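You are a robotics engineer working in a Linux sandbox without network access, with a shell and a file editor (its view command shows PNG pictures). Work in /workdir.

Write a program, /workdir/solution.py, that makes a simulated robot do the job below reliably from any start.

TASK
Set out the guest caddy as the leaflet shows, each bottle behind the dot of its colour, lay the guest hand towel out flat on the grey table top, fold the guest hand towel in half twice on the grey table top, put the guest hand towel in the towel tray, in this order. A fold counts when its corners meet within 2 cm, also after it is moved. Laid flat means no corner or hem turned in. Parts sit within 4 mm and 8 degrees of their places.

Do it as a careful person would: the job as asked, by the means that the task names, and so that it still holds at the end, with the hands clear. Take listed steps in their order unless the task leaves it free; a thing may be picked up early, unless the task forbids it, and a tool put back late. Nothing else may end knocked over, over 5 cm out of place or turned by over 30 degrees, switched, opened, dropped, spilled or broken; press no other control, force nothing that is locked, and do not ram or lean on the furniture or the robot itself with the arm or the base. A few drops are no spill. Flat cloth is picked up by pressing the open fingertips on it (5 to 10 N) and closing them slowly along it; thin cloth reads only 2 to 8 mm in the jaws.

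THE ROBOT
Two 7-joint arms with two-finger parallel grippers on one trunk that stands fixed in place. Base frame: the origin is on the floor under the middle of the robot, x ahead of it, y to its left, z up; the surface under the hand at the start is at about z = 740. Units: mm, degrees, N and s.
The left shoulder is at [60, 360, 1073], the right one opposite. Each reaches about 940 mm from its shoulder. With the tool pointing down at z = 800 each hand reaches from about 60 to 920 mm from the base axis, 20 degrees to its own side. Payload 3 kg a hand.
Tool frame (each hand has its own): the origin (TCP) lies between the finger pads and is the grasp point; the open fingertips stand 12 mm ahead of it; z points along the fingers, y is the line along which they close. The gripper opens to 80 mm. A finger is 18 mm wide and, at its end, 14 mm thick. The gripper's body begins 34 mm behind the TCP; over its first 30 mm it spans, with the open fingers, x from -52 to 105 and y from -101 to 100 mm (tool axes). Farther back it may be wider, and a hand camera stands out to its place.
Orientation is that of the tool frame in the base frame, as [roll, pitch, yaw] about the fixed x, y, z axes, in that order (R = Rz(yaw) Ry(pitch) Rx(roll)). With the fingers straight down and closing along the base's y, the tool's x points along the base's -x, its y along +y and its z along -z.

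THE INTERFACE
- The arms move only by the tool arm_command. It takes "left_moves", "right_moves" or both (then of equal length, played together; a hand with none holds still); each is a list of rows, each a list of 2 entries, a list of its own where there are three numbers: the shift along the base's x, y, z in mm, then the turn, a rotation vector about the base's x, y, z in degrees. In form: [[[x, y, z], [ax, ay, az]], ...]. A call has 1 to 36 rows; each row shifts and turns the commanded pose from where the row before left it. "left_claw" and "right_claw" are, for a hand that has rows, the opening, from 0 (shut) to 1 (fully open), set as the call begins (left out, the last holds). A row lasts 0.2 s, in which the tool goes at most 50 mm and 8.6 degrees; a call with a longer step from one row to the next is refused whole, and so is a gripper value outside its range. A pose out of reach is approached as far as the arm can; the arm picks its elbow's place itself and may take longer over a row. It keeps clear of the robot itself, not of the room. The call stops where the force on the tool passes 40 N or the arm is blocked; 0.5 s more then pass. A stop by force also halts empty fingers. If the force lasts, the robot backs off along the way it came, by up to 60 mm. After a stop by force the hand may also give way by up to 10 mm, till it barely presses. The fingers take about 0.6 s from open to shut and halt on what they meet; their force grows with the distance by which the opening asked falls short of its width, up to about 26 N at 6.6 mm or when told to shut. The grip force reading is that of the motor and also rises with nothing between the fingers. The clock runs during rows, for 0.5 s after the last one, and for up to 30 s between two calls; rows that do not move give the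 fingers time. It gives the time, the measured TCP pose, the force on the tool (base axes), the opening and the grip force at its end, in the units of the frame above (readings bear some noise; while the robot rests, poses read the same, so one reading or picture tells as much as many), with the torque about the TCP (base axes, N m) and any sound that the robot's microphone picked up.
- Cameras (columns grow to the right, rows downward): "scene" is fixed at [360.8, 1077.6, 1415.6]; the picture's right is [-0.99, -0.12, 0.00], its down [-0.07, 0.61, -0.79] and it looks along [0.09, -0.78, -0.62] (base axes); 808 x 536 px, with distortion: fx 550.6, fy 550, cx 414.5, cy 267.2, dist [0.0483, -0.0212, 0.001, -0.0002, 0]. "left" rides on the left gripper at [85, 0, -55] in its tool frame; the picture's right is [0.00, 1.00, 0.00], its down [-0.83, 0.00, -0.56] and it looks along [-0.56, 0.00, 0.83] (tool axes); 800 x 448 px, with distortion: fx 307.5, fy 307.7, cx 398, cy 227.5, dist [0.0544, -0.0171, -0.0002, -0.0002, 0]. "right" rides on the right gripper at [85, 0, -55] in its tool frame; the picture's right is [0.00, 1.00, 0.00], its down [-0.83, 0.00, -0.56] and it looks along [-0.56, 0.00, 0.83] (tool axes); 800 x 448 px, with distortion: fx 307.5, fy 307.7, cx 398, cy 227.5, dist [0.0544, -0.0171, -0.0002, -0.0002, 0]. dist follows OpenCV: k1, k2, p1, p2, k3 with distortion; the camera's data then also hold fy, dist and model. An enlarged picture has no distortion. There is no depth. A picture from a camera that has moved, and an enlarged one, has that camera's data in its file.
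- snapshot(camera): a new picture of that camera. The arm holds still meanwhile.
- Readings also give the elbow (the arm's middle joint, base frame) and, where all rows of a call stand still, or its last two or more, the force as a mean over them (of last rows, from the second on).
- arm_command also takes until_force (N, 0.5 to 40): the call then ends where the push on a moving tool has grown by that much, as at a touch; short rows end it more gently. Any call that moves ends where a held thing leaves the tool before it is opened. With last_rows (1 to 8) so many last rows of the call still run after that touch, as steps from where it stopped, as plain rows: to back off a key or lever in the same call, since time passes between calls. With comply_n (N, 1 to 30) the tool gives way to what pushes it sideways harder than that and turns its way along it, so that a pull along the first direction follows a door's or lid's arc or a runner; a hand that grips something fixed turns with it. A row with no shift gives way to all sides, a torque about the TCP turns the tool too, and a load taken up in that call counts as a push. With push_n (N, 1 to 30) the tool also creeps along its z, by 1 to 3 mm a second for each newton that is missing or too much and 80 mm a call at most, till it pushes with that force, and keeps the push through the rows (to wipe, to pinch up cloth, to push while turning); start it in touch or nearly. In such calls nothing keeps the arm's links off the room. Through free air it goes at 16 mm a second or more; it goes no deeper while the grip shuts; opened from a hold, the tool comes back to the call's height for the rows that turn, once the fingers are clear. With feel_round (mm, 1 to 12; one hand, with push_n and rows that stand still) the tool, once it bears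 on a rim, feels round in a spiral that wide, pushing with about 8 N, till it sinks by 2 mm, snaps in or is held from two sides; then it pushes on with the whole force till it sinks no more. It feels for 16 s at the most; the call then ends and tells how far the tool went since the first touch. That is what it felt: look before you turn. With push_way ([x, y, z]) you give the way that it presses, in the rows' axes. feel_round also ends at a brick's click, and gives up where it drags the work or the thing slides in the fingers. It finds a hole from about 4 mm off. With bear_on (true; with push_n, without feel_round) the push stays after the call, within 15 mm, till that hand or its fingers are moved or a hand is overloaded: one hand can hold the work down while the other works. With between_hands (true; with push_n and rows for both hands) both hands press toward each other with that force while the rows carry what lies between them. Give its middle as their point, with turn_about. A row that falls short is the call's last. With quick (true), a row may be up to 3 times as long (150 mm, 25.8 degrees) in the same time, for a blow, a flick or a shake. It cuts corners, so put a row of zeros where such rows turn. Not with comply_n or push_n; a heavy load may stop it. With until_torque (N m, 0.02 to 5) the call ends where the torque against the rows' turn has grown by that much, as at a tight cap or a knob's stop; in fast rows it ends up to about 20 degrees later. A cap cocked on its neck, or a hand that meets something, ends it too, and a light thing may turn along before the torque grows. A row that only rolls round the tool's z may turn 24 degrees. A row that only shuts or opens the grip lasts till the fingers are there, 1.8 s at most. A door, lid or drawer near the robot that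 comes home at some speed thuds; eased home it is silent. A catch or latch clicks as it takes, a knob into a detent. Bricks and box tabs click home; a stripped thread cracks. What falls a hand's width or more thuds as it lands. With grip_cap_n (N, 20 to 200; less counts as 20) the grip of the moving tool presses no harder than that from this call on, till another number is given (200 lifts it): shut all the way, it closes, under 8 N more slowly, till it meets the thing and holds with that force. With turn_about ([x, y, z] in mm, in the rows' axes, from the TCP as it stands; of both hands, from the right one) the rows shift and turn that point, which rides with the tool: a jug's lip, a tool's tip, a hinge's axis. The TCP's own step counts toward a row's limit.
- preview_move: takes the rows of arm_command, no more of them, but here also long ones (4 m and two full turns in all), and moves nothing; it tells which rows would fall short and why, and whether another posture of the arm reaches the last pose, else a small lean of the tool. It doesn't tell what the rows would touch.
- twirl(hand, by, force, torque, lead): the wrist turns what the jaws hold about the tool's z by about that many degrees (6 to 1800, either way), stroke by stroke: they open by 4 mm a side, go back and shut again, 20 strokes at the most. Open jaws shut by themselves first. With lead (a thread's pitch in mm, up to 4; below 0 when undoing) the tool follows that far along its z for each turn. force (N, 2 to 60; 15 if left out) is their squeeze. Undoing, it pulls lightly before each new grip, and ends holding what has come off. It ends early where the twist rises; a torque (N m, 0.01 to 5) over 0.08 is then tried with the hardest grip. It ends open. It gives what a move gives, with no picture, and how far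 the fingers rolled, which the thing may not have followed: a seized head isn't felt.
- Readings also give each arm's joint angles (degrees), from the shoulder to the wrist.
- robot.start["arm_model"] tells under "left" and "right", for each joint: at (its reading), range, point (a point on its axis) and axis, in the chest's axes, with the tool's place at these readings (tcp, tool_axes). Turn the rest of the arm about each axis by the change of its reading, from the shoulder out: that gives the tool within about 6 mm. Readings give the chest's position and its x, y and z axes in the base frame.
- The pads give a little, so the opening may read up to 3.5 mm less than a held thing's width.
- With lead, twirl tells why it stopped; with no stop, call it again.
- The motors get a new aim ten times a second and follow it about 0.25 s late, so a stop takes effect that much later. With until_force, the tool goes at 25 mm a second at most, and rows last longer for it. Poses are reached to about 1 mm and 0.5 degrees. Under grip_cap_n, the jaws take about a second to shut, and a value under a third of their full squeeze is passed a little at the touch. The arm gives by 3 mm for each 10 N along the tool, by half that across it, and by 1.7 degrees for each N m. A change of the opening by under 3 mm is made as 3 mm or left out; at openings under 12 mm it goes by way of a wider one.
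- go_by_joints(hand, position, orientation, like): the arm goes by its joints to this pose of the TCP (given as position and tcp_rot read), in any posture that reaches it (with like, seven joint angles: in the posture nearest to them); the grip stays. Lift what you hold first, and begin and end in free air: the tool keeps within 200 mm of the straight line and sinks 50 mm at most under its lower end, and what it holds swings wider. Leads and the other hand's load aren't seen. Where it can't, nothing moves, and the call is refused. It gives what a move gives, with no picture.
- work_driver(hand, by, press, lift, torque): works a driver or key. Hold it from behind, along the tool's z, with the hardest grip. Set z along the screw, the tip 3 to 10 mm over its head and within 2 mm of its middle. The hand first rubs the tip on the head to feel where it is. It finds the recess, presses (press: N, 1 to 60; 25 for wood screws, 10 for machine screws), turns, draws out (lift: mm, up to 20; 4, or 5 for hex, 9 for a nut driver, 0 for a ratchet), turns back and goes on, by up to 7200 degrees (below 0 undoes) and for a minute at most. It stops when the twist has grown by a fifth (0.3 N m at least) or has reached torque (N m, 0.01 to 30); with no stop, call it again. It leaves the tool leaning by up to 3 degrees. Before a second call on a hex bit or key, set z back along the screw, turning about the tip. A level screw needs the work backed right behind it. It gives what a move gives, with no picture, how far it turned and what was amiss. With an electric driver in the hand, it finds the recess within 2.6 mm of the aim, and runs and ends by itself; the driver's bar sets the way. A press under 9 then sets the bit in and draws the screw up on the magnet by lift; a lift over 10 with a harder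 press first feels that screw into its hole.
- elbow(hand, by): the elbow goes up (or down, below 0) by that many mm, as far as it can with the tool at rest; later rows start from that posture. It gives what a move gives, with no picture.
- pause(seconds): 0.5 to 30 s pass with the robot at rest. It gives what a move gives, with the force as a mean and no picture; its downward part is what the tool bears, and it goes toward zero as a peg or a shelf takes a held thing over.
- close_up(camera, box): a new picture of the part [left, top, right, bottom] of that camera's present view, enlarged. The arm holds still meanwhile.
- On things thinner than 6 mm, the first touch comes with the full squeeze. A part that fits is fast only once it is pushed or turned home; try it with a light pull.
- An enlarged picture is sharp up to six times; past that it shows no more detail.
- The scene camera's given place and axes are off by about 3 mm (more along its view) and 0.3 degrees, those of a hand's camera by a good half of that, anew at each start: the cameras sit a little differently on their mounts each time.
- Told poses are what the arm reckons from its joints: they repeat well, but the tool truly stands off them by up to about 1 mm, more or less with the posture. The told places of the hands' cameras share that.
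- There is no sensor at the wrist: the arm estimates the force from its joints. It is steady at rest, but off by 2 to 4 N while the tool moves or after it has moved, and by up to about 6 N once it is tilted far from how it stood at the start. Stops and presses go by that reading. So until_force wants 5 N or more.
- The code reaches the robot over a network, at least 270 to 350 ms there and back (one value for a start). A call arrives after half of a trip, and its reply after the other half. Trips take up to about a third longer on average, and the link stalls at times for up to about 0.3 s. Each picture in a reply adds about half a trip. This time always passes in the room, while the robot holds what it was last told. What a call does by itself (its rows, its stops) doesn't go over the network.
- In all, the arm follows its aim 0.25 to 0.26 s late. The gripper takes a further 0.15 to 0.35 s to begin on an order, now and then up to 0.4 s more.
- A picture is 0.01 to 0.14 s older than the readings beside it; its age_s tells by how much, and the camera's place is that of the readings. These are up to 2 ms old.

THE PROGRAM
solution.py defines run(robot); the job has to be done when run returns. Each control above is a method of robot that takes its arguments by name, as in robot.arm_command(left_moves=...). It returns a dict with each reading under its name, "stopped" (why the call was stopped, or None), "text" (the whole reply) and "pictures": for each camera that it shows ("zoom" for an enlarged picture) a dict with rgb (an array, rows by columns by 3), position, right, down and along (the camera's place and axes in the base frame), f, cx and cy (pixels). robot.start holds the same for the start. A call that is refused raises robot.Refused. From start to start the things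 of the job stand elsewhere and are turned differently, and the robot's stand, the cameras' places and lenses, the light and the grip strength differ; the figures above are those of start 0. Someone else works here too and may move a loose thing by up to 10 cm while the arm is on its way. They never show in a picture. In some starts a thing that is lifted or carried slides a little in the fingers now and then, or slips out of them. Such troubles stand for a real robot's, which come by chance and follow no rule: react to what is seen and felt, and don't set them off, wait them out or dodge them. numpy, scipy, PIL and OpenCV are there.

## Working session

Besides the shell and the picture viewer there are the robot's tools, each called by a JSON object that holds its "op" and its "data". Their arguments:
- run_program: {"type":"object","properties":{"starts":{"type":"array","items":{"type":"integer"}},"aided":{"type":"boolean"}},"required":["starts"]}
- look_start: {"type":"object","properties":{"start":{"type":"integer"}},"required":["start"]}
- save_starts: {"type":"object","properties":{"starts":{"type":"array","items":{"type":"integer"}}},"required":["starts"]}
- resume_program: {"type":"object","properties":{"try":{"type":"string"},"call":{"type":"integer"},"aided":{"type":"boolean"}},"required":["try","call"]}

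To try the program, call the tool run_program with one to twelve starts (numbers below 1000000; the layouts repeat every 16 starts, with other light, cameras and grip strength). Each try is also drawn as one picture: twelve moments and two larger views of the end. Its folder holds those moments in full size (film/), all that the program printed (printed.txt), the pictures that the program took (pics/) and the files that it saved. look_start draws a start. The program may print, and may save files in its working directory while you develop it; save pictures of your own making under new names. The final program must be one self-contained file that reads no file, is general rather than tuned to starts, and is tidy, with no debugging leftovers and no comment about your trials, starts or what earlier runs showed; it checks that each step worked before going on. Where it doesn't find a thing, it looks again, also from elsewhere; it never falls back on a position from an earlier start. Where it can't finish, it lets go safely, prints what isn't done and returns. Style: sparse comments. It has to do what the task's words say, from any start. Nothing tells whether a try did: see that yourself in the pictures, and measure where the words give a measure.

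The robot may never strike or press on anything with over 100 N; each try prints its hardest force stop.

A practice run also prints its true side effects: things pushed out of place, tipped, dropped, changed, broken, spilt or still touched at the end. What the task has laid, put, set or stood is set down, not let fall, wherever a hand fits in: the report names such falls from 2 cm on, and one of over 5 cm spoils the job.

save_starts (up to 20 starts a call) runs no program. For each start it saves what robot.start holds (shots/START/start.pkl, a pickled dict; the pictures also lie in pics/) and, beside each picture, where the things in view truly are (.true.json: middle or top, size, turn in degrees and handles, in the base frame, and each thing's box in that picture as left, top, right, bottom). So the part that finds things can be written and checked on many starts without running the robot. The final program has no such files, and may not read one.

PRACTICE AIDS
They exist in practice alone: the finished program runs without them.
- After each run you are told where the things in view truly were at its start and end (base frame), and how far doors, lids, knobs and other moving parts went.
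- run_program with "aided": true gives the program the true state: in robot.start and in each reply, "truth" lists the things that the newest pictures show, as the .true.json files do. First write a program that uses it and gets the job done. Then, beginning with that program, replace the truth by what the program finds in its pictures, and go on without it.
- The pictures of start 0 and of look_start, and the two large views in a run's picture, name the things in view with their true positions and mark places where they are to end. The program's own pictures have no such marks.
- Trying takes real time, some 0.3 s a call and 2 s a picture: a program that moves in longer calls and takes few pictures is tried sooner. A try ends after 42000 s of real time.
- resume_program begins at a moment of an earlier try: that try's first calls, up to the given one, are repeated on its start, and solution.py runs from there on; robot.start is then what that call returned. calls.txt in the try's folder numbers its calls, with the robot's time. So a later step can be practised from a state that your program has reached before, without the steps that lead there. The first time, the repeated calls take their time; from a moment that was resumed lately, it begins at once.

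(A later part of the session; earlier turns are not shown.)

```bash
cd /workdir; wc -l src/*.py dev/*.py; cat src/a_base.py
```

```text
   296 src/a_base.py
   303 src/b_sight.py
   143 src/c_things.py
   104 src/d_bench.py
   286 src/e_caddy.py
    97 dev/c1.py
    18 dev/c2.py
    41 dev/c3.py
     6 dev/c4.py
    16 dev/cam.py
    13 dev/data.py
    37 dev/dbg.py
    22 dev/e1.py
    19 dev/e2.py
    38 dev/e3.py
    59 dev/e4.py
    54 dev/e5.py
    88 dev/e6.py
    33 dev/e7.py
    51 dev/e8.py
    58 dev/e9.py
    64 dev/fake.py
    30 dev/layouts.py
    50 dev/lib0.py
    89 dev/lib1.py
   101 dev/lib2.py
    10 dev/mont.py
     4 dev/sig.py
    24 dev/t1.py
    57 dev/t2.py
    36 dev/t3.py
    22 dev/t4.py
    17 dev/t5.py
    22 dev/t6.py
    17 dev/t7.py
    75 dev/tw.py
    17 dev/vz.py
  2417 total
"""Sets out the guest caddy, then lays out, folds and puts away the guest hand towel.

A pose is [x, y, z, yaw, lean x, lean y]: the tool points down, is turned by yaw (at 0 its camera
is on the robot's side), and its fingers then lean toward (lean x, lean y) by that many degrees.
"""
import copy
import itertools
import math
from collections import namedtuple

import cv2
import numpy as np
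from scipy.spatial import cKDTree
from scipy.spatial.transform import Rotation

TABLE = 740.0
HANDS = ("left", "right")
SIDE = {"left": 1, "right": -1}
OTHER = {"left": "right", "right": "left"}
SHOULDER = {"left": np.array([60.0, 360, 1073]), "right": np.array([60.0, -360, 1073])}
CAMERA_AT = np.array([85.0, 0, -55])
FINGERTIP = 12.0
DOWNWARD = np.diag([-1.0, 1, -1])
STILL = [[0, 0, 0], [0, 0, 0]]
norm = np.linalg.norm


class GiveUp(Exception):
    """A step can't be finished."""


# ---------------------------------------------------------------- geometry

def vec(*parts):
    return np.hstack(parts).astype(float)


def unit(v):
    return v / np.maximum(norm(v, axis=-1, keepdims=True), 1e-9)


def heading(v):
    return math.degrees(math.atan2(v[1], v[0]))


def way(angle):
    angle = np.radians(angle)
    return np.stack([np.cos(angle), np.sin(angle)], -1)


def left_of(v):
    return np.stack([-v[..., 1], v[..., 0]], -1)


def wrap(angle, middle=0.0, span=360.0):
    return (angle - middle + span / 2) % span - span / 2 + middle


def turn(x=0.0, y=0.0, z=0.0):
    return cv2.Rodrigues(np.radians(vec(x, y, z)))[0]


def rigid(rotation, origin):
    frame = np.eye(4)
    frame[:3, :3], frame[:3, 3] = rotation, origin
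    return frame


def upright(xy, z=TABLE, yaw=0.0):
    return rigid(turn(z=yaw), vec(xy[:2], z))


def carry(frame, points):
    return np.asarray(points) @ frame[:3, :3].T + frame[:3, 3]


def at_height(xy, z):
    xy = np.asarray(xy, float)
    return np.concatenate([xy, np.full(xy.shape[:-1] + (1,), float(z))], -1)


def axes(pose):
    return turn(pose[5], -pose[4]) @ turn(z=pose[3]) @ DOWNWARD


def frame_of(pose):
    return rigid(axes(pose), pose[:3])


def azimuth(hand, xy):
    return heading(xy[:2] - SHOULDER[hand][:2])


def easy_yaw(hand, xy, yaw, span=360.0):
    """The equivalent yaw nearest to the middle of the last joint's range."""
    return wrap(yaw, azimuth(hand, xy) - 45 * SIDE[hand], span)


def pose_of(hand, frame):
    z = frame[:3, 2]
    lean = unit(z[:2]) * math.degrees(math.atan2(norm(z[:2]), -z[2]))
    yaw = heading((turn(lean[1], -lean[0]).T @ frame[:3, :3] @ DOWNWARD)[:, 0])
    return vec(frame[:3, 3], easy_yaw(hand, frame[:3, 3], yaw), lean)


def moved(pose, xy=(0, 0), z=0.0):
    return pose + vec(xy, z, 0, 0, 0)


def tips_at(xy, z, yaw=0.0, lean=(0, 0)):
    pose = vec(xy, z, yaw, lean)
    pose[:3] -= FINGERTIP * axes(pose)[:, 2]
    return pose


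def stretch(hand, pose):
    """Distance from the shoulder to the wrist."""
    z = axes(pose)[:, 2]
    d = SHOULDER[hand] - (pose[:3] - 207 * z)
    along = d @ z
    return math.hypot(along, math.sqrt(max(d @ d - along ** 2, 0)) - 88)


def strain(hand, pose):
    """0 for an easy pose, more toward the arm's limits, infinite beyond them."""
    length = stretch(hand, pose)
    twist = abs(pose[3] - azimuth(hand, pose) + 45 * SIDE[hand])
    if not 222 < length < 686 or twist > 155:
        return math.inf
    return 0.5 * max(0, 270 - length, length - 640) + 0.3 * max(0, twist - 110)


# ---------------------------------------------------------------- obstacles

class Block:
    """An upright prism on the table: a rectangle, grown by a radius."""

    def __init__(self, middle, top, half=(0, 0), yaw=0.0, radius=0.0):
        self.middle, self.top, self.half, self.radius = vec(middle[:2]), top, vec(half), radius
        self.axes = turn(z=yaw)[:2, :2]

    def beside(self, xy):
        q = np.abs((xy - self.middle) @ self.axes) - self.half
        return norm(np.maximum(q, 0), axis=-1) + np.minimum(q.max(-1), 0) - self.radius

    def distance(self, points, far=40.0):
        points = points[points[:, 2] < self.top + far]
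        if not len(points):
            return far
        side, above = self.beside(points[:, :2]), points[:, 2] - self.top
        outside = np.hypot(np.maximum(side, 0), np.maximum(above, 0))
        return (outside + np.minimum(np.maximum(side, above), 0)).min()


class Heap(Block):
    """Discs round these spots."""

    def __init__(self, spots, top, radius):
        super().__init__((0, 0), top, radius=radius)
        self.spots = cKDTree(spots)

    def beside(self, xy):
        return self.spots.query(xy)[0] - self.radius


def lattice(*spans, step=14.0):
    lines = [np.linspace(a, b, math.ceil(abs(b - a) / step) + 1) for a, b in spans]
    return np.stack(np.meshgrid(*lines, indexing="ij"), -1).reshape(-1, len(spans))


PALM = np.vstack([
    lattice((-20, 20), (-101, 101), (-34, -34)),
    lattice((-24, 24), (-101, 101), (-60, -60), step=24),
    lattice((-32, 32), (-101, 101), (-95, -95), step=32),
    lattice((-52, -28), (-35, 35), (-85, -45), step=24),
    lattice((45, 106), (-21, 21), (-80, -40), step=21),
    *[at_height(r * way(np.arange(0, 360, 30)), z) for r, z in ((50, -105), (55, -150), (62, -200), (62, -250))],
])


def fingers(gap):
    one = np.vstack([lattice((-9, 9), (gap / 2, gap / 2 + thick), (z, z), step=9)
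                     for z, thick in ((12, 14), (-5, 15), (-18, 21), (-30, 26))])
    return np.vstack([one, one * (1, -1, 1)])


def crowding(pose, gap, blocks, gripped=(), room=12.0):
    """0 where the hand has room, more as it nears things, infinite where it would touch."""
    frame = frame_of(pose)
    palm, tips = carry(frame, PALM), carry(frame, fingers(gap))
    if palm[:, 2].min() < TABLE + 4 or tips[:, 2].min() < TABLE + 0.5:
        return math.inf
    whole = np.vstack([palm, tips])
    gaps = np.array([b.distance(whole) for b in blocks] + [b.distance(palm) + 6 for b in gripped] + [room])
    return math.inf if gaps.min() < 0.5 else float(np.sum(np.maximum(room - gaps, 0) ** 2) * 40 / room ** 2)


# ---------------------------------------------------------------- arms

class Arms:
    def __init__(self, robot):
        self.robot, self.now = robot, robot.start

    def frame(self, hand):
        rotation = Rotation.from_euler("xyz", self.now[hand + "_tcp_rot"], degrees=True)
        return rigid(rotation.as_matrix(), self.now[hand + "_position"])

    def pose(self, hand):
        return pose_of(hand, self.frame(hand))

    def gap(self, hand):
        return self.now[hand + "_finger_gap"]

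    def rows(self, paths, step, swing):
        """Rows that take each hand through its list of poses, all hands in time."""
        paths = {hand: [self.pose(hand), *path] for hand, path in paths.items()}
        rows = {hand: [] for hand in paths}
        for legs in zip(*[zip(path, path[1:]) for path in paths.values()]):
            count = max(math.ceil(max(norm((b - a)[:3]) / step, (abs(b[3] - a[3]) + norm((b - a)[4:])) / swing, 1))
                        for a, b in legs)
            for hand, (a, b) in zip(paths, legs):
                poses = np.linspace(a, b, count + 1)
                for p, q in zip(poses, poses[1:]):
                    spin = Rotation.from_matrix(axes(q) @ axes(p).T).as_rotvec(degrees=True)
                    rows[hand].append([(q - p)[:3].tolist(), spin.tolist()])
        return rows

    def command(self, rows, gap=None, **options):
        for hand, moves in rows.items():
            options[hand + "_moves"] = moves
            if gap is not None:
                options[hand + "_claw"] = min(gap, 80) / 80
        self.now = self.robot.arm_command(**options)
        return not self.now["stopped"]

    def hold(self, hands, rows=1, gap=None, **options):
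        return self.command({hand: [STILL] * rows for hand in hands}, gap, **options)

    def follow(self, paths, step=48.0, gap=None, **options):
        """True if the hands went all the way."""
        rows = self.rows(paths, step, 8.4)
        for i in range(0, max(map(len, rows.values())), 36):
            if not self.command({hand: moves[i:i + 36] for hand, moves in rows.items()}, gap, **options):
                return False
        if self.lag(paths) > 2.5 and not options:
            self.hold(paths)
        return self.lag(paths) < 8

    def lag(self, paths):
        return max(norm((self.pose(hand) - path[-1])[:3]) for hand, path in paths.items())

    def move(self, hand, *poses, **options):
        return self.follow({hand: poses}, **options)

    def settle(self, hand, pose):
        for _ in range(3):
            error = self.pose(hand) - pose
            if norm(error[:3]) < 0.4 and norm(error[3:]) < 0.4:
                break
            self.move(hand, pose, pose)

    def route(self, hand, start, goal, height):
        """Up, round the shoulder at no less than that height, and down."""
        first, last = start.copy(), goal.copy()
        first[2], last[2] = max(start[2], height), max(goal[2], height)
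        shoulder = SHOULDER[hand][:2]
        path = []
        for share in np.linspace(0, 1, math.ceil(norm((last - first)[:2]) / 140) + 1)[1:]:
            pose = first + share * (last - first)
            radius = np.interp(share, (0, 1), [norm(p[:2] - shoulder) for p in (first, last)])
            angle = np.interp(share, (0, 1), [azimuth(hand, p) for p in (first, last)])
            pose[:2] = shoulder + radius * way(angle)
            path.append(pose)
        return [first] * bool(first[2] > start[2] + 1) + path + [goal] * bool(last[2] > goal[2] or not path)

    def travel(self, hand, goal, height=890.0, **options):
        if self.move(hand, *self.route(hand, self.pose(hand), goal, height), **options):
            return True
        if self.now["stopped"] or min(self.pose(hand)[2], goal[2]) < height:
            return False
        try:
            turns = Rotation.from_matrix(axes(goal)).as_euler("xyz", degrees=True)
            self.now = self.robot.go_by_joints(hand=hand, position=goal[:3].tolist(), orientation=turns.tolist())
        except self.robot.Refused:
            return False
        return self.lag({hand: [goal]}) < 8

    def can_follow(self, paths):
        rows = self.rows(paths, 400, 60)
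        try:
            reply = self.robot.preview_move(**{hand + "_moves": moves for hand, moves in rows.items()})
        except self.robot.Refused:
            return False
        return "every row is in reach" in reply["text"]
```

```bash
cd /workdir; cat src/b_sight.py src/c_things.py
```

```text
# ---------------------------------------------------------------- pictures

# Hue, its tolerance and least saturation, in the plane (log R/G, log B/G) with the table at 0.
COLOURS = {"pink": (15, 20, 0.22), "purple": (62, 22, 0.22), "teal": (180, 20, 0.2), "green": (-137, 20, 0.25),
           "yellow": (-83, 12, 0.45), "wood": (-61, 14, 0.33), "cream": (-72, 36, 0.06)}
OPPONENT = np.float32([[0.33, 0.34, 0.33], [1, -1, 0], [0, 0.8, -0.8]])
EDGE_HALF = 0.03


class View:
    """A picture, balanced so that the table is grey with brightness 1, and its camera."""

    def __init__(self, picture, tint=np.float32(1), shift=(0, 0, 0)):
        self.camera = rigid(np.column_stack([picture[k] for k in ("right", "down", "along")]), picture["position"])
        self.camera[:3, 3] = carry(self.camera, shift)
        self.focal, self.centre = vec(picture["f"], picture.get("fy", picture["f"])), vec(picture["cx"], picture["cy"])
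        self.dist = vec(picture.get("dist", np.zeros(5)))
        rgb = (picture["rgb"].astype(np.float32) + 3) / tint
        soft = cv2.GaussianBlur(rgb, (0, 0), 1.0)
        red, blue = np.log(soft[..., 0] / soft[..., 1]), np.log(soft[..., 2] / soft[..., 1])
        self.hue, self.saturation = np.degrees(np.arctan2(blue, red)), np.hypot(red, blue)
        plain = soft[:290, :, 1][self.saturation[:290] < 0.05]
        level = np.median(plain) if plain.size > 2000 else 170.0
        self.bright = soft[..., 1] / level
        self.image = cv2.GaussianBlur(rgb / level, (0, 0), 0.7) @ OPPONENT.T
        self.open = np.ones(self.hue.shape, np.uint8)
        self.open[:2] = self.open[-2:] = self.open[:, :2] = self.open[:, -2:] = 0
        self.masks, self.slopes = {}, None

    @property
    def eye(self):
        return self.camera[:3, 3]

    def pixels(self, points):
        local = (points - self.eye) @ self.camera[:3, :3]
        flat = local[..., :2] / np.maximum(local[..., 2:], 1)
        r2 = np.minimum((flat ** 2).sum(-1, keepdims=True), 3)
        bent = flat * (1 + r2 * (self.dist[0] + r2 * self.dist[1]) + 2 * flat @ self.dist[[3, 2], None])
        return (bent + r2 * self.dist[[3, 2]]) * self.focal + self.centre

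    def onto(self, pixels, z):
        """Where the rays through these pixels meet the height z."""
        lens = np.array([[self.focal[0], 0, self.centre[0]], [0, self.focal[1], self.centre[1]], [0, 0, 1]])
        flat = cv2.undistortPoints(np.asarray(pixels, float).reshape(-1, 1, 2), lens, self.dist)
        rays = at_height(flat.reshape(-1, 2), 1) @ self.camera[:3, :3].T
        return self.eye[:2] + rays[:, :2] * (z - self.eye[2]) / np.minimum(rays[:, 2:], -0.02)

    def index(self, pixels):
        rows, columns = self.open.shape
        return (np.clip(pixels[..., 1] + 0.5, 0, rows - 1).astype(int),
                np.clip(pixels[..., 0] + 0.5, 0, columns - 1).astype(int))

    def hide(self, points):
        """Takes what lies behind this convex body out of the view."""
        points = points[(points - self.eye) @ self.camera[:3, 2] > 15]
        if len(points) > 2:
            cv2.fillConvexPoly(self.open, cv2.convexHull(np.int32(self.pixels(points).clip(-4000, 4000))), 0)

    def without(self, bodies):
        view = copy.copy(self)
        view.open = self.open.copy()
        for body in bodies:
            view.hide(body)
        return view

    def mask(self, colour):
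        if colour not in self.masks:
            if colour == "table":
                found = (self.saturation < 0.07) & (self.bright > 0.45) & (self.bright < 1.3)
            elif colour == "white":
                found = (self.saturation < 0.2) & (self.bright > 1.13)
            elif colour == "ridge":
                size = int(9 * self.focal[0] / max(self.eye[2] - 825, 100)) | 1
                kernel = cv2.getStructuringElement(cv2.MORPH_ELLIPSE, (size + 2, size + 2))
                found = (cv2.morphologyEx(self.bright, cv2.MORPH_TOPHAT, kernel) > 0.04) & (self.saturation < 0.2)
            else:
                hue, tolerance, least = COLOURS[colour]
                found = (np.abs(wrap(self.hue - hue)) < tolerance) & (self.saturation > least)
                if colour == "cream":
                    found &= (self.saturation < 0.3) & (self.bright > 1)
            self.masks[colour] = found
        return self.masks[colour]

    def shows(self, colour, points):
        where = self.index(self.pixels(points))
        return self.mask(colour)[where] & (self.open[where] > 0)

    def edginess(self, pixels, normals):
        """From 0 to 1, how strong an edge lies across each normal."""
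        if self.slopes is None:
            dx, dy = (cv2.Sobel(self.image, cv2.CV_32F, i, 1 - i, scale=1 / 8) for i in (1, 0))
            xx, xy, yy = (cv2.blur((a * b).sum(-1), (3, 3)) for a, b in ((dx, dx), (dx, dy), (dy, dy)))
            self.slopes = np.dstack([xx + yy, xx - yy, 2 * xy])
        where = self.index(pixels)
        total, even, odd = np.moveaxis(self.slopes[where], -1, 0)
        agree = (even * (normals[:, 0] ** 2 - normals[:, 1] ** 2) + odd * 2 * normals.prod(1)) / (total + 1e-9)
        strength = np.sqrt(total)
        return np.where(self.open[where], strength / (strength + EDGE_HALF) * np.maximum(agree, 0) ** 2, 0.15)

    def edge_near(self, pixels, normals, span):
        """Offset along each normal of the best edge within the span, and its strength."""
        steps = np.arange(-span - 1.5, span + 1.6, 0.5)
        grid = (pixels[:, None] + steps[:, None] * normals[:, None]).astype(np.float32)
        along = left_of(normals)[:, None].astype(np.float32)
        profile = sum(cv2.remap(self.image, grid + k * along, None, cv2.INTER_LINEAR, borderMode=cv2.BORDER_REPLICATE)
                      for k in (-1, 0, 1)) / 3
        slope, steps = norm(profile[:, 4:] - profile[:, :-4], axis=2) / 2, steps[2:-2]
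        before, here, after = slope[:, :-2], slope[:, 1:-1], slope[:, 2:]
        merit = here * ((here >= before) & (here >= after)) * (1 - 0.5 * (steps[1:-1] / span) ** 2)
        pick = np.arange(len(pixels)), merit.argmax(1)
        fine = (after - before)[pick] / np.maximum((2 * here - before - after)[pick], 1e-6) / 4
        return steps[1:-1][pick[1]] + fine.clip(-0.25, 0.25), merit[pick] / (merit[pick] + EDGE_HALF)


# ---------------------------------------------------------------- fitting shapes to pictures

def ring(radius, z, half=(0, 0), middle=(0, 0), count=32):
    """A closed level loop: a circle, or a rectangle with corners of that radius."""
    spokes = way((np.arange(count + 1) + 0.5) * 360 / count)
    return at_height(vec(middle) + np.sign(spokes) * half + radius * spokes, z)


def spaced(view, frame, line, spacing=4.0):
    """Evenly spaced points of a line of the shape, with their pixels and normals in the picture."""
    line = np.vstack([np.linspace(a, b, 2 + int(norm(b - a) // 20))[:-1] for a, b in zip(line, line[1:])] + [line[-1:]])
    run = vec(0, np.cumsum(norm(np.diff(view.pixels(carry(frame, line)).clip(-100, 900), axis=0), axis=1)))
    count = int(np.clip(run[-1] / spacing, 2, 120))
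    at = (np.arange(count) + 0.5) * run[-1] / count
    points, back, forth = (np.column_stack([np.interp(at + d, run, c) for c in line.T]) for d in (0, -0.7, 0.7))
    pixels, back, forth = (view.pixels(carry(frame, p)) for p in (points, back, forth))
    return points, pixels, left_of(unit(forth - back))


class Shape:
    """How a thing looks: convex bodies give its outline, lines on its top are always seen, bands round
    its z axis from their side. Probes are (colour, points that have it, points that don't)."""

    def __init__(self, bodies=(), lines=(), bands=(), probes=()):
        self.bodies, self.lines, self.bands, self.probes = bodies, lines, bands, probes

    def edges(self, view, frame):
        eye = carry(np.linalg.inv(frame), view.eye)
        found = [spaced(view, frame, line) for line in self.lines]
        for band in self.bands:
            points, pixels, normals = spaced(view, frame, band)
            facing = (unit(points[:, :2]) * unit(eye - points)[:, :2]).sum(1) > 0.12
            found.append((points[facing], pixels[facing], normals[facing]))
        shadows = [np.float32(view.pixels(carry(frame, body))) for body in self.bodies]
        hulls = [cv2.convexHull(shadow, returnPoints=False).ravel() for shadow in shadows]
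        for i, (body, hull) in enumerate(zip(self.bodies, hulls)):
            points, pixels, normals = spaced(view, frame, body[np.append(hull, hull[0])])
            others = [shadows[k][hulls[k]] for k in range(len(hulls)) if k != i]
            outer = np.array([all(cv2.pointPolygonTest(o, tuple(p), True) < -0.1 for o in others) for p in pixels])
            found.append((points[outer], pixels[outer], normals[outer]))
        points, pixels, normals = map(np.vstack, zip(*found))
        seen = view.open[view.index(pixels)] > 0
        return carry(frame, points[seen]), pixels[seen], normals[seen], seen.mean()

    def likeness(self, view, rotation, origins):
        """From 0 to 1, how well the colours agree for the shape at each origin."""
        total = 0
        for colour, inside, outside in self.probes:
            have, lack = (view.shows(colour, origins[:, None] + p @ rotation.T).mean(1) for p in (inside, outside))
            total = total + have - lack
        return total / len(self.probes)

    def matches(self, view, frame):
        return float(self.likeness(view, frame[:3, :3], frame[None, :3, 3])[0])


def slide(direction, span):
    return vec(direction, 0, 0, 0), span


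def pivot(axis, span):
    return vec(0, 0, 0, axis), span


def on_table(span, angle=0.0):
    return [slide((1, 0, 0), span), slide((0, 1, 0), span)] + [pivot((0, 0, 1), angle)] * bool(angle)


def fit(shape, frame, views, freedoms, about=None):
    """Moves the frame within its freedoms till the shape's edges lie on those of the pictures.
    Gives the frame and a score from 0 to 1."""
    twists, spans = np.array([f[0] for f in freedoms]), vec([f[1] for f in freedoms])
    about = frame[:3, 3].copy() if about is None else about

    def motion(amounts):
        twist = amounts @ twists
        rotation = turn(*twist[3:])
        return rigid(rotation, about + twist[:3] - rotation @ about)

    score, total = 0.0, np.zeros(len(spans))
    for coarse, span in ((1, 0), (4, 0), (0, 3.0), (0, 2.0), (0, 1.5), (0, 1.5)):
        nudges = [motion(total + 0.1 * e) @ np.linalg.inv(motion(total)) for e in np.eye(len(spans))]
        sights = []
        for view in views:
            points, pixels, normals, _ = shape.edges(view, motion(total) @ frame)
            if len(points) >= 10:
                drift = np.stack([view.pixels(carry(nudge, points)) - pixels for nudge in nudges]) * 10
                sights.append((view, pixels, normals, drift))
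        if not sights:
            return frame, 0.0
        across = np.vstack([(drift * normals).sum(-1).T for _, _, normals, drift in sights])
        if coarse:
            counts = np.maximum(spans / coarse * np.sqrt((across ** 2).mean(0)) / 1.1, 0.6)
            counts = (counts * min(1, (6000 / np.prod(2 * counts + 1)) ** (1 / len(spans)))).round()
            steps = [np.arange(-n, n + 1) * s / coarse / max(n, 1) for n, s in zip(counts, spans)]
            grid = np.stack(np.meshgrid(*steps), -1).reshape(-1, len(spans))
            some = slice(None, None, len(across) // 150 + 1)
            merit = np.hstack([view.edginess(pixels[some] + np.tensordot(grid, drift[:, some], 1), normals[some])
                               for view, pixels, normals, drift in sights]).mean(1)
            total += grid[np.argmax(merit - 0.01 * ((grid / spans) ** 2).sum(1))]
            continue
        offset, strength = np.hstack([view.edge_near(pixels, normals, span) for view, pixels, normals, _ in sights])
        change = np.zeros(len(spans))
        for _ in range(4):
            weight = strength / (1 + ((offset - across @ change) / (0.3 * span)) ** 2)
            stiffness = across.T @ (across * weight[:, None]) + np.diag(1 / spans ** 2)
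            change = np.linalg.solve(stiffness, across.T @ (offset * weight) - total / spans ** 2)
        total += change
        score = np.mean(strength * (np.abs(offset - across @ change) < 1.0))
    return motion(total) @ frame, float(score)


def search(shape, views, spots, z, rotations, freedoms, least=0.3, tries=3):
    """Looks for a shape at these spots of the table; gives (edge score, colour score, frame), best first."""
    origins, guesses = at_height(spots, z), []
    colour, inside, _ = shape.probes[0]
    for rotation in rotations:
        seeds = origins[:, None] + inside[::len(inside) // 5] @ rotation.T
        near = origins[sum(view.shows(colour, seeds).sum(1) for view in views) > 1]
        likeness = sum(shape.likeness(view, rotation, near) for view in views)
        guesses += [(likeness[i], near[i], rotation) for i in np.argsort(-likeness)[:150] if likeness[i] > least]
    found, tried = [], []
    for _, origin, rotation in sorted(guesses, key=lambda guess: -guess[0]):
        if len(tried) < tries and all(norm(origin - other) > 14 for other in tried):
            tried.append(origin)
            frame, score = fit(shape, rigid(rotation, origin), views, freedoms)
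            found.append((score, sum(shape.matches(view, frame) for view in views), frame))
    return sorted(found, key=lambda f: -f[0] - 0.5 * f[1])


def box(x, y, z):
    return lattice(x, y, z, step=1000)


def sides(*corners):
    return [np.array(pair, float) for pair in zip(corners, corners[1:])]


PADS = Shape(lines=[np.array(line) * (1, side, 1) for side in (1, -1) for line in (
    [(9, 41.5, 9.55), (9, 48, 9.55)], [(9, 49.6, 8), (9, 49.6, -4)], [(7, 48.7, -5.35), (-7, 48.7, -5.35)],
    [(-9, 48, -5.2), (-9, 41.5, -5.2)], [(-9, 40.35, -4), (-9, 40.35, 0)])])
PADS_BIAS = vec(-0.15, -0.6, 0.5)


def table_tint(picture):
    """The colour that the grey table has in this camera."""
    pixels = lattice((8, 790), (8, 296), step=5).astype(int)
    x = View(picture).onto(pixels, TABLE)[:, 0]
    pixels = pixels[np.abs(x - 510) <= max(110, np.percentile(np.abs(x - 510), 15))]
    rgb = cv2.blur(picture["rgb"], (5, 5))[pixels[:, 1], pixels[:, 0]] + 3.0
    chroma, mode = np.log(rgb[:, ::2] / rgb[:, 1:2]), np.zeros(2)
    for width in (0.16, 0.1, 0.06, 0.04, 0.03, 0.03):
        away = norm(chroma - mode, axis=1)
        mode = np.median(chroma[away <= max(width, np.percentile(away, 3))], 0)
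    return np.float32(np.exp([mode[0], 0, mode[1]]))


def looking(target, distance, yaw, slant):
    """A pose from which the hand's camera sees the target, well clear of the fingers."""
    pose = vec(0, 0, 0, yaw, (slant - 24) * way(yaw))
    pose[:3] = target - axes(pose) @ (CAMERA_AT + distance * turn(y=-24)[:, 2])
    return pose


class Eyes:
    """The hand cameras; the place of each is set right by the sight of its own finger pads."""

    def __init__(self, arms):
        self.arms, self.tint, self.shift, self.first = arms, {}, {}, {}
        for hand in HANDS:
            picture, tool = arms.robot.start["pictures"][hand], arms.frame(hand)
            self.tint[hand] = table_tint(picture)
            view = View(picture, self.tint[hand])
            seen, score = fit(PADS, tool, [view], [slide(*f) for f in zip(view.camera[:3, :3].T, (7, 7, 12))])
            self.shift[hand] = ((tool - seen)[:3, 3] @ view.camera[:3, :3] + PADS_BIAS) * (score > 0.45)
            self.first[hand] = self.view(hand, picture)

    def view(self, hand, picture):
        view = View(picture, self.tint[hand], self.shift[hand])
        for each in HANDS:
            for finger in np.split(fingers(self.arms.gap(each)), 2):
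                view.hide(carry(self.arms.frame(each), finger))
        view.hide(carry(self.arms.frame(OTHER[hand]), PALM))
        return view

    def look(self, hand):
        return self.view(hand, self.arms.robot.snapshot(camera=hand)["pictures"][hand])


# ---------------------------------------------------------------- the things

# In the caddy's frame, x leads away from the robot and z starts at the table.
CADDY_FLOOR, CADDY_PLATE = 8.0, 34.4
DOTS = [vec(8.7, y, CADDY_PLATE) for y in (10, 54, 98)]
BOTTLE_COLOURS = ("green", "yellow", "pink")
BOTTLE_HOLE_X = 36.5
BEAKER_HOLE, BRUSH_HOLE, DISH_SEAT = vec(30.4, -46), vec(36.6, -102), vec(-36.2, 66.1)


def level(x, y, z, step):
    return lattice(x, y, (z, z), step=step)


def rectangle(x, y, z):
    return sides(*[(x[i], y[k], z) for i, k in ((0, 0), (0, 1), (1, 1), (1, 0), (0, 0))])


CADDY = Shape(
    lines=rectangle((-3.2, 66.7), (-124.7, 124.7), CADDY_PLATE)
    + sides((-30, -124.7, 8), (-67, -124.7, 8), (-67, 20, 8)) + sides((-67, 124.7, 8), (-30, 124.7, 8))
    + rectangle((-66.3, -62), (30.5, 101.7), 14) + rectangle((-55.7, -16.7), (18.7, 23.2), 14)
    + rectangle((-55.7, -16.7), (109, 113.4), 14)
    + [ring(15.9, CADDY_PLATE, middle=(BOTTLE_HOLE_X, dot[1])) for dot in DOTS]
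    + [ring(5.4, CADDY_PLATE, middle=dot[:2]) for dot in DOTS]
    + [ring(26.9, CADDY_PLATE, middle=BEAKER_HOLE), ring(7, CADDY_PLATE, middle=BRUSH_HOLE)],
    probes=[("wood", np.vstack([level((2, 62), (-120, 120), 34, 30), level((-62, -40), (-120, 120), 8, 30)]),
             np.vstack([level((-76, -76), (-120, 120), 0, 30), level((74, 74), (-120, 120), 34, 30),
                        level((-60, 60), (-136, -136), 20, 20), level((-60, 60), (136, 136), 20, 20)]))])

# The leaflet's frame lies at the middle of its front edge; its face leans back.
LEAFLET_LEAN = 0.545
LEAFLET_MARGIN = np.array([(z * LEAFLET_LEAN, y, z) for z, y in lattice((4, 12), (-205, 205), step=10)])
LEAFLET_ROUND = np.vstack([level((-10, -10), (-205, 205), 0, 10), level((0, 6), (216, 250), 0, 6),
                           level((0, 6), (-250, -216), 0, 6)])
LEAFLET = Shape(lines=sides((60, -210, 110), (0, -210, 1), (0, 210, 1), (60, 210, 110)),
                probes=[("white", LEAFLET_MARGIN, LEAFLET_ROUND), ("table", LEAFLET_ROUND, LEAFLET_MARGIN)])

TABLE_EDGE = Shape(lines=sides((0, -220, 0), (0, 220, 0)),
                   probes=[("table", level((8, 30), (-220, 220), 0, 22), level((-30, -8), (-220, 220), 0, 22))])

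TRAY = Shape(bodies=[np.vstack([ring(14, z, (131, 96)) for z in (0, 35)])],
             probes=[("wood", np.vstack([level((-120, 120), (-84, 84), 10, 45), ring(10, 30, (128, 93), count=16)]),
                      np.array([(x, y, 17) for x, y in lattice((-168, 168), (-133, 133), step=34)
                                if abs(x) > 160 or abs(y) > 125]))])


def bottle_shape(colour):
    top = np.vstack([ring(8.5, 92, count=10), ring(3, 92, count=4), ring(8, 70, count=6)])
    return Shape([np.vstack([ring(13.5, 0), ring(15.05, 2), ring(15.05, 66.5), ring(11.5, 75)]),
                  np.vstack([ring(11.5, 75), ring(11.5, 90.3), ring(10.7, 91.3)])],
                 bands=[ring(15.05, 19), ring(15.05, 64)], probes=[(colour, top, ring(27, 84, count=12))])


BEAKER = Shape([np.vstack([ring(25.2, 0), ring(26.2, 83.7)])], lines=[ring(23.05, 83.7)], bands=[ring(26.2, 83.7)],
               probes=[("ridge", ring(24.6, 84, count=24), ring(17, 84, count=12))])
BRUSH = Shape([np.vstack([ring(3.5, 0, count=12), ring(5.75, 3, count=12), ring(5.75, 104, count=12),
                          ring(3.3, 137, count=12)]),
               box((-5.3, 5.3), (-1.7, 1.7), (137, 168)), box((-4, 4), (2, 13.7), (142.3, 166))],
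              lines=sides((-4, 13.7, 142.3), (4, 13.7, 142.3), (4, 13.7, 166), (-4, 13.7, 166), (-4, 13.7, 142.3)),
              probes=[("purple", lattice((0, 0), (0, 0), (4, 130), step=8),
                       np.array([(x, 0, z) for z in range(10, 170, 25) for x in (-14, 14)] + [(0, 0, -10), (0, 12, 154)]))])
DISH = Shape([np.vstack([ring(9.5, 13, (16, 32.8)), ring(9.5, 0, (14.6, 32.6))])], lines=[ring(4, 14.4, (17.2, 34.3))],
             probes=[("teal", level((-20, 20), (-36, 36), 12, 12), ring(6, 8, (30, 47), count=8))])
SOAP = Shape([np.vstack([ring(0.3 + 6.5 * math.cos(a), 11 + side * (4.5 + 6.5 * math.sin(a)), (11.3, 26.2))
                         for a in (0, 0.5, 1, 1.57) for side in (1, -1)])],
             probes=[("cream", level((-12, 12), (-27, 27), 22, 9),
                      np.array([(x, y, 12) for x, y in lattice((-30, 30), (-45, 45), step=15)
                                if abs(x) > 29 or abs(y) > 44]))])


def lying(yaw):
    """A thing's z axis along the table toward yaw, with its y axis up."""
    return turn(z=yaw + 90) @ turn(x=90)


def from_above(tips, pitch):
    """A grip with the lowest edge of the fingertips at this point of the thing."""
    rotation = turn(y=pitch) @ DOWNWARD
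    return rigid(rotation, vec(tips) + (0, 0, 9 * abs(rotation[2, 0])) - FINGERTIP * rotation[:, 2])


def along_brush(where, tilt, side, low):
    """A grip from the side of the bristles; a low one leaves room for the table under the brush."""
    rotation = turn(x=tilt - 90) @ turn(z=side) @ DOWNWARD
    reach = FINGERTIP * abs(rotation[1, 2]) + 9 * abs(rotation[1, 0])
    return rigid(rotation, (0, reach - 4.7 if low else 1, where))


class Part:
    """A loose part. Grips are (cost, the tool's frame in the part's); turns about z leave it looking the same.
    Rests are the (height, rotations) in which it may be found. It goes to its seat, over a rim that much higher."""

    def __init__(self, name, shape, size, width, spread, grips, turns, rests, seat=None, rim=26.4):
        self.name, self.shape, self.width, self.spread, self.seat, self.rim = name, shape, width, spread, seat, rim
        self.half, self.radius, self.height = vec(size[:2]), size[2], size[3]
        self.grips, self.turns, self.rests = grips, turns, rests
        self.frame, self.home = None, False

    def middle(self):
        return carry(self.frame, (0, 0, self.height / 2))

    def bodies(self):
        return [carry(self.frame, body) for body in self.shape.bodies]

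    def block(self, frame):
        if frame[2, 2] > 0.7:
            return Block(frame[:3, 3], frame[2, 3] + self.height, self.half, heading(frame[:, 0]), self.radius)
        return Block(carry(frame, (0, 0, self.height / 2)), frame[2, 3] + self.radius,
                     (self.height / 2 - self.radius, 0), heading(frame[:, 2]), self.radius)

    def freedoms(self, rotation, span):
        if rotation[2, 2] > 0.7:
            return on_table(span, 0 if len(self.turns) > 2 else 9)
        return on_table(span, 5)


def round_part(name, shape, radius, height, grip_height, seat=None):
    grips = [(0.4 * abs(pitch), rigid(turn(y=pitch) @ DOWNWARD, (0, 0, grip_height + abs(pitch) / 5)))
             for pitch in (0, -12, 12, -24, 24, -36, 36, -48, 48, -66, 66)]
    rests = [(TABLE, [np.eye(3)]), (TABLE + radius, [lying(a) for a in range(0, 360, 10)])]
    return Part(name, shape, (0, 0, radius, height), 2 * radius, 2 * radius + 22, grips, range(0, 360, 15), rests, seat)


def make_parts():
    """In the leaflet's order."""
    flat = [(TABLE, [turn(z=a) for a in range(0, 180, 12)])]
    pitches = (0, -10, 10, -20, 20, -30, 30)
    by_head = [(0.5 * abs(tilt - 15) + 8 * low, along_brush(151, tilt, 90, low))
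               for tilt in (0, 5, 10, 15, 20, 25) for low in (False, True)]
    by_handle = [(60 + abs(tilt) / 2, along_brush(62, tilt, side, True))
                 for tilt in (0, -15, 15, -30, 30) for side in (90, -90)]
    brush_rests = [(z, [lying(a) for a in range(0, 360, 5)]) for z in (757, TABLE + 5.7)]
    return [round_part(colour + " bottle", bottle_shape(colour), 15, 92, 64) for colour in BOTTLE_COLOURS] + [
        round_part("beaker", BEAKER, 26, 85, 70, vec(BEAKER_HOLE, CADDY_FLOOR)),
        Part("toothbrush", BRUSH, (0, 0, 6, 168), 10.5, 30, by_head + by_handle, [0], brush_rests,
             vec(BRUSH_HOLE, CADDY_FLOOR)),
        Part("soap dish", DISH, (19, 36, 6, 16), 3.6, 20, [(0.8 * abs(p), from_above((0, 40.1, 8), p)) for p in pitches],
             [0, 180], flat, vec(DISH_SEAT, CADDY_FLOOR), 6),
        Part("soap", SOAP, (14, 29, 4, 22), 66, 80, [(0.8 * abs(p), from_above((0, 0, 10), p)) for p in pitches],
             [0, 180], flat, vec(DISH_SEAT, CADDY_FLOOR + 7), 9)]
```

```bash
cd /workdir; cat src/d_bench.py
```

```text
# ---------------------------------------------------------------- the table

PARKED = {hand: vec(330, 680 * SIDE[hand], 1080, 10 * SIDE[hand], 0, 0) for hand in HANDS}


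def yaws(limit, step):
    return [turn(z=angle) for angle in range(-limit, limit + 1, step)]


class Bench:
    """What is known of the table and of the things on it."""

    def __init__(self, robot):
        self.arms = Arms(robot)
        self.eyes = Eyes(self.arms)
        self.parts = make_parts()
        self.caddy = self.leaflet = self.tray = self.edge = None
        self.rest = []
        self.cloth = np.zeros((0, 2))

    def park(self, hand):
        if norm((self.arms.pose(hand) - PARKED[hand])[:3]) > 30:
            self.arms.travel(hand, PARKED[hand], 980, gap=80)

    def look_at(self, xy, distance=450, hand=None):
        hand = hand or HANDS[int(xy[1] < 60)]
        poses = [looking(vec(xy, TABLE), distance, yaw, slant)
                 for slant in (4, 16, 30, -8, -20) for yaw in (0, azimuth(hand, xy))]
        self.park(OTHER[hand])
        self.arms.travel(hand, min(poses, key=lambda pose: strain(hand, pose)), 980, gap=80)
        return self.eyes.look(hand)

    def bodies(self, but=None):
        return [body for part in self.parts if part is not but and part.frame is not None for body in part.bodies()]

    def spot_caddy(self, view, hidden=()):
        view, best = view.without(self.bodies() + list(hidden)), (0, 0, None)
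        if self.caddy is not None:
            frame, score = fit(CADDY, self.caddy, [view], on_table(7, 2.5))
            best = score, 1, frame
        if best[0] < 0.5:
            spots = lattice((250, 850), (-900, 300), step=8)
            found = search(CADDY, [view], spots, TABLE, yaws(40, 5), on_table(10, 4), least=0.15)
            best = max([best] + found, key=lambda f: f[0])
        if best[0] < 0.42:
            return False
        for part in self.parts:
            if part.home:
                part.frame = best[2] @ np.linalg.inv(self.caddy) @ part.frame
        self.caddy = best[2]
        return True

    def spot_leaflet(self, views):
        spots = self.caddy[:2, 3] + lattice((80, 260), (-240, 240), step=7)
        found = search(LEAFLET, views, spots, TABLE, yaws(16, 2), on_table(10, 2), least=0.15)
        if found and found[0][0] > 0.3:
            self.leaflet = found[0][2]

    def spot_edge(self, view):
        y = view.eye[1]
        found = search(TABLE_EDGE, [view], lattice((120, self.caddy[0, 3] - 70), (y, y), step=4), TABLE, [np.eye(3)],
                       [slide((1, 0, 0), 6), pivot((0, 0, 1), 2)], least=0.4, tries=1)
        if found and found[0][0] > 0.4:
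            self.edge = found[0][2][0, 3]

    def spot_tray(self, views):
        found = search(TRAY, views, lattice((250, 850), (-150, 900), step=14), TABLE, yaws(90, 10), on_table(14, 6), 0.5)
        if found and found[0][0] > 0.22:
            self.tray = found[0][2]
            return True
        return False

    def spot_cloth(self, view):
        mask = cv2.morphologyEx(np.uint8(view.mask("purple")) & view.open, cv2.MORPH_OPEN, np.ones((15, 15)))
        points = view.onto(np.argwhere(mask[::4, ::4])[:, ::-1] * 4, TABLE + 12) if mask.any() else np.zeros((0, 2))
        self.cloth = np.unique((points / 20).round(), axis=0) * 20

    def get_bearings(self):
        views = itertools.chain(self.eyes.first.values(), (self.look_at(vec(520, y)) for y in (-300, -600, 0, 300)))
        if not any(self.spot_caddy(view) for view in views):
            raise GiveUp("the caddy isn't found")
        views = [*self.eyes.first.values(), self.look_at(self.caddy[:2, 3] - (100, 0))]
        self.spot_caddy(views[-1])
        self.spot_edge(views[-1])
        self.spot_leaflet(views)
        self.spot_tray([self.eyes.first["left"], self.eyes.look("left")])
        return views[-1]

    def fixtures(self):
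        """Blocks for the things that are to stay where they are."""
        yaw = heading(self.caddy[:, 0])
        blocks = [Block(carry(self.caddy, (x, y, 0)), TABLE + top, half, yaw) for x, y, top, half in (
            (0, 0, CADDY_FLOOR, (67, 125)), (32, 0, CADDY_PLATE, (35, 125)), (*DISH_SEAT, 14, (30, 47)))]
        front = self.caddy @ upright((95, 0), 0) if self.leaflet is None else self.leaflet
        blocks += [Block(carry(front, (97 + 12 * k, 0, 0)), TABLE + min(265, 24 * (k + 1) / LEAFLET_LEAN),
                         (97 - 12 * k, 340 if self.leaflet is None else 210), heading(front[:, 0])) for k in range(6)]
        if self.tray is not None:
            blocks.append(Block(self.tray[:3, 3], TABLE + 35, (131, 96), heading(self.tray[:, 0]), 14))
        return blocks + self.rest

    def blocks(self, but=None):
        return self.fixtures() + [p.block(p.frame) for p in self.parts if p is not but and p.frame is not None]
```

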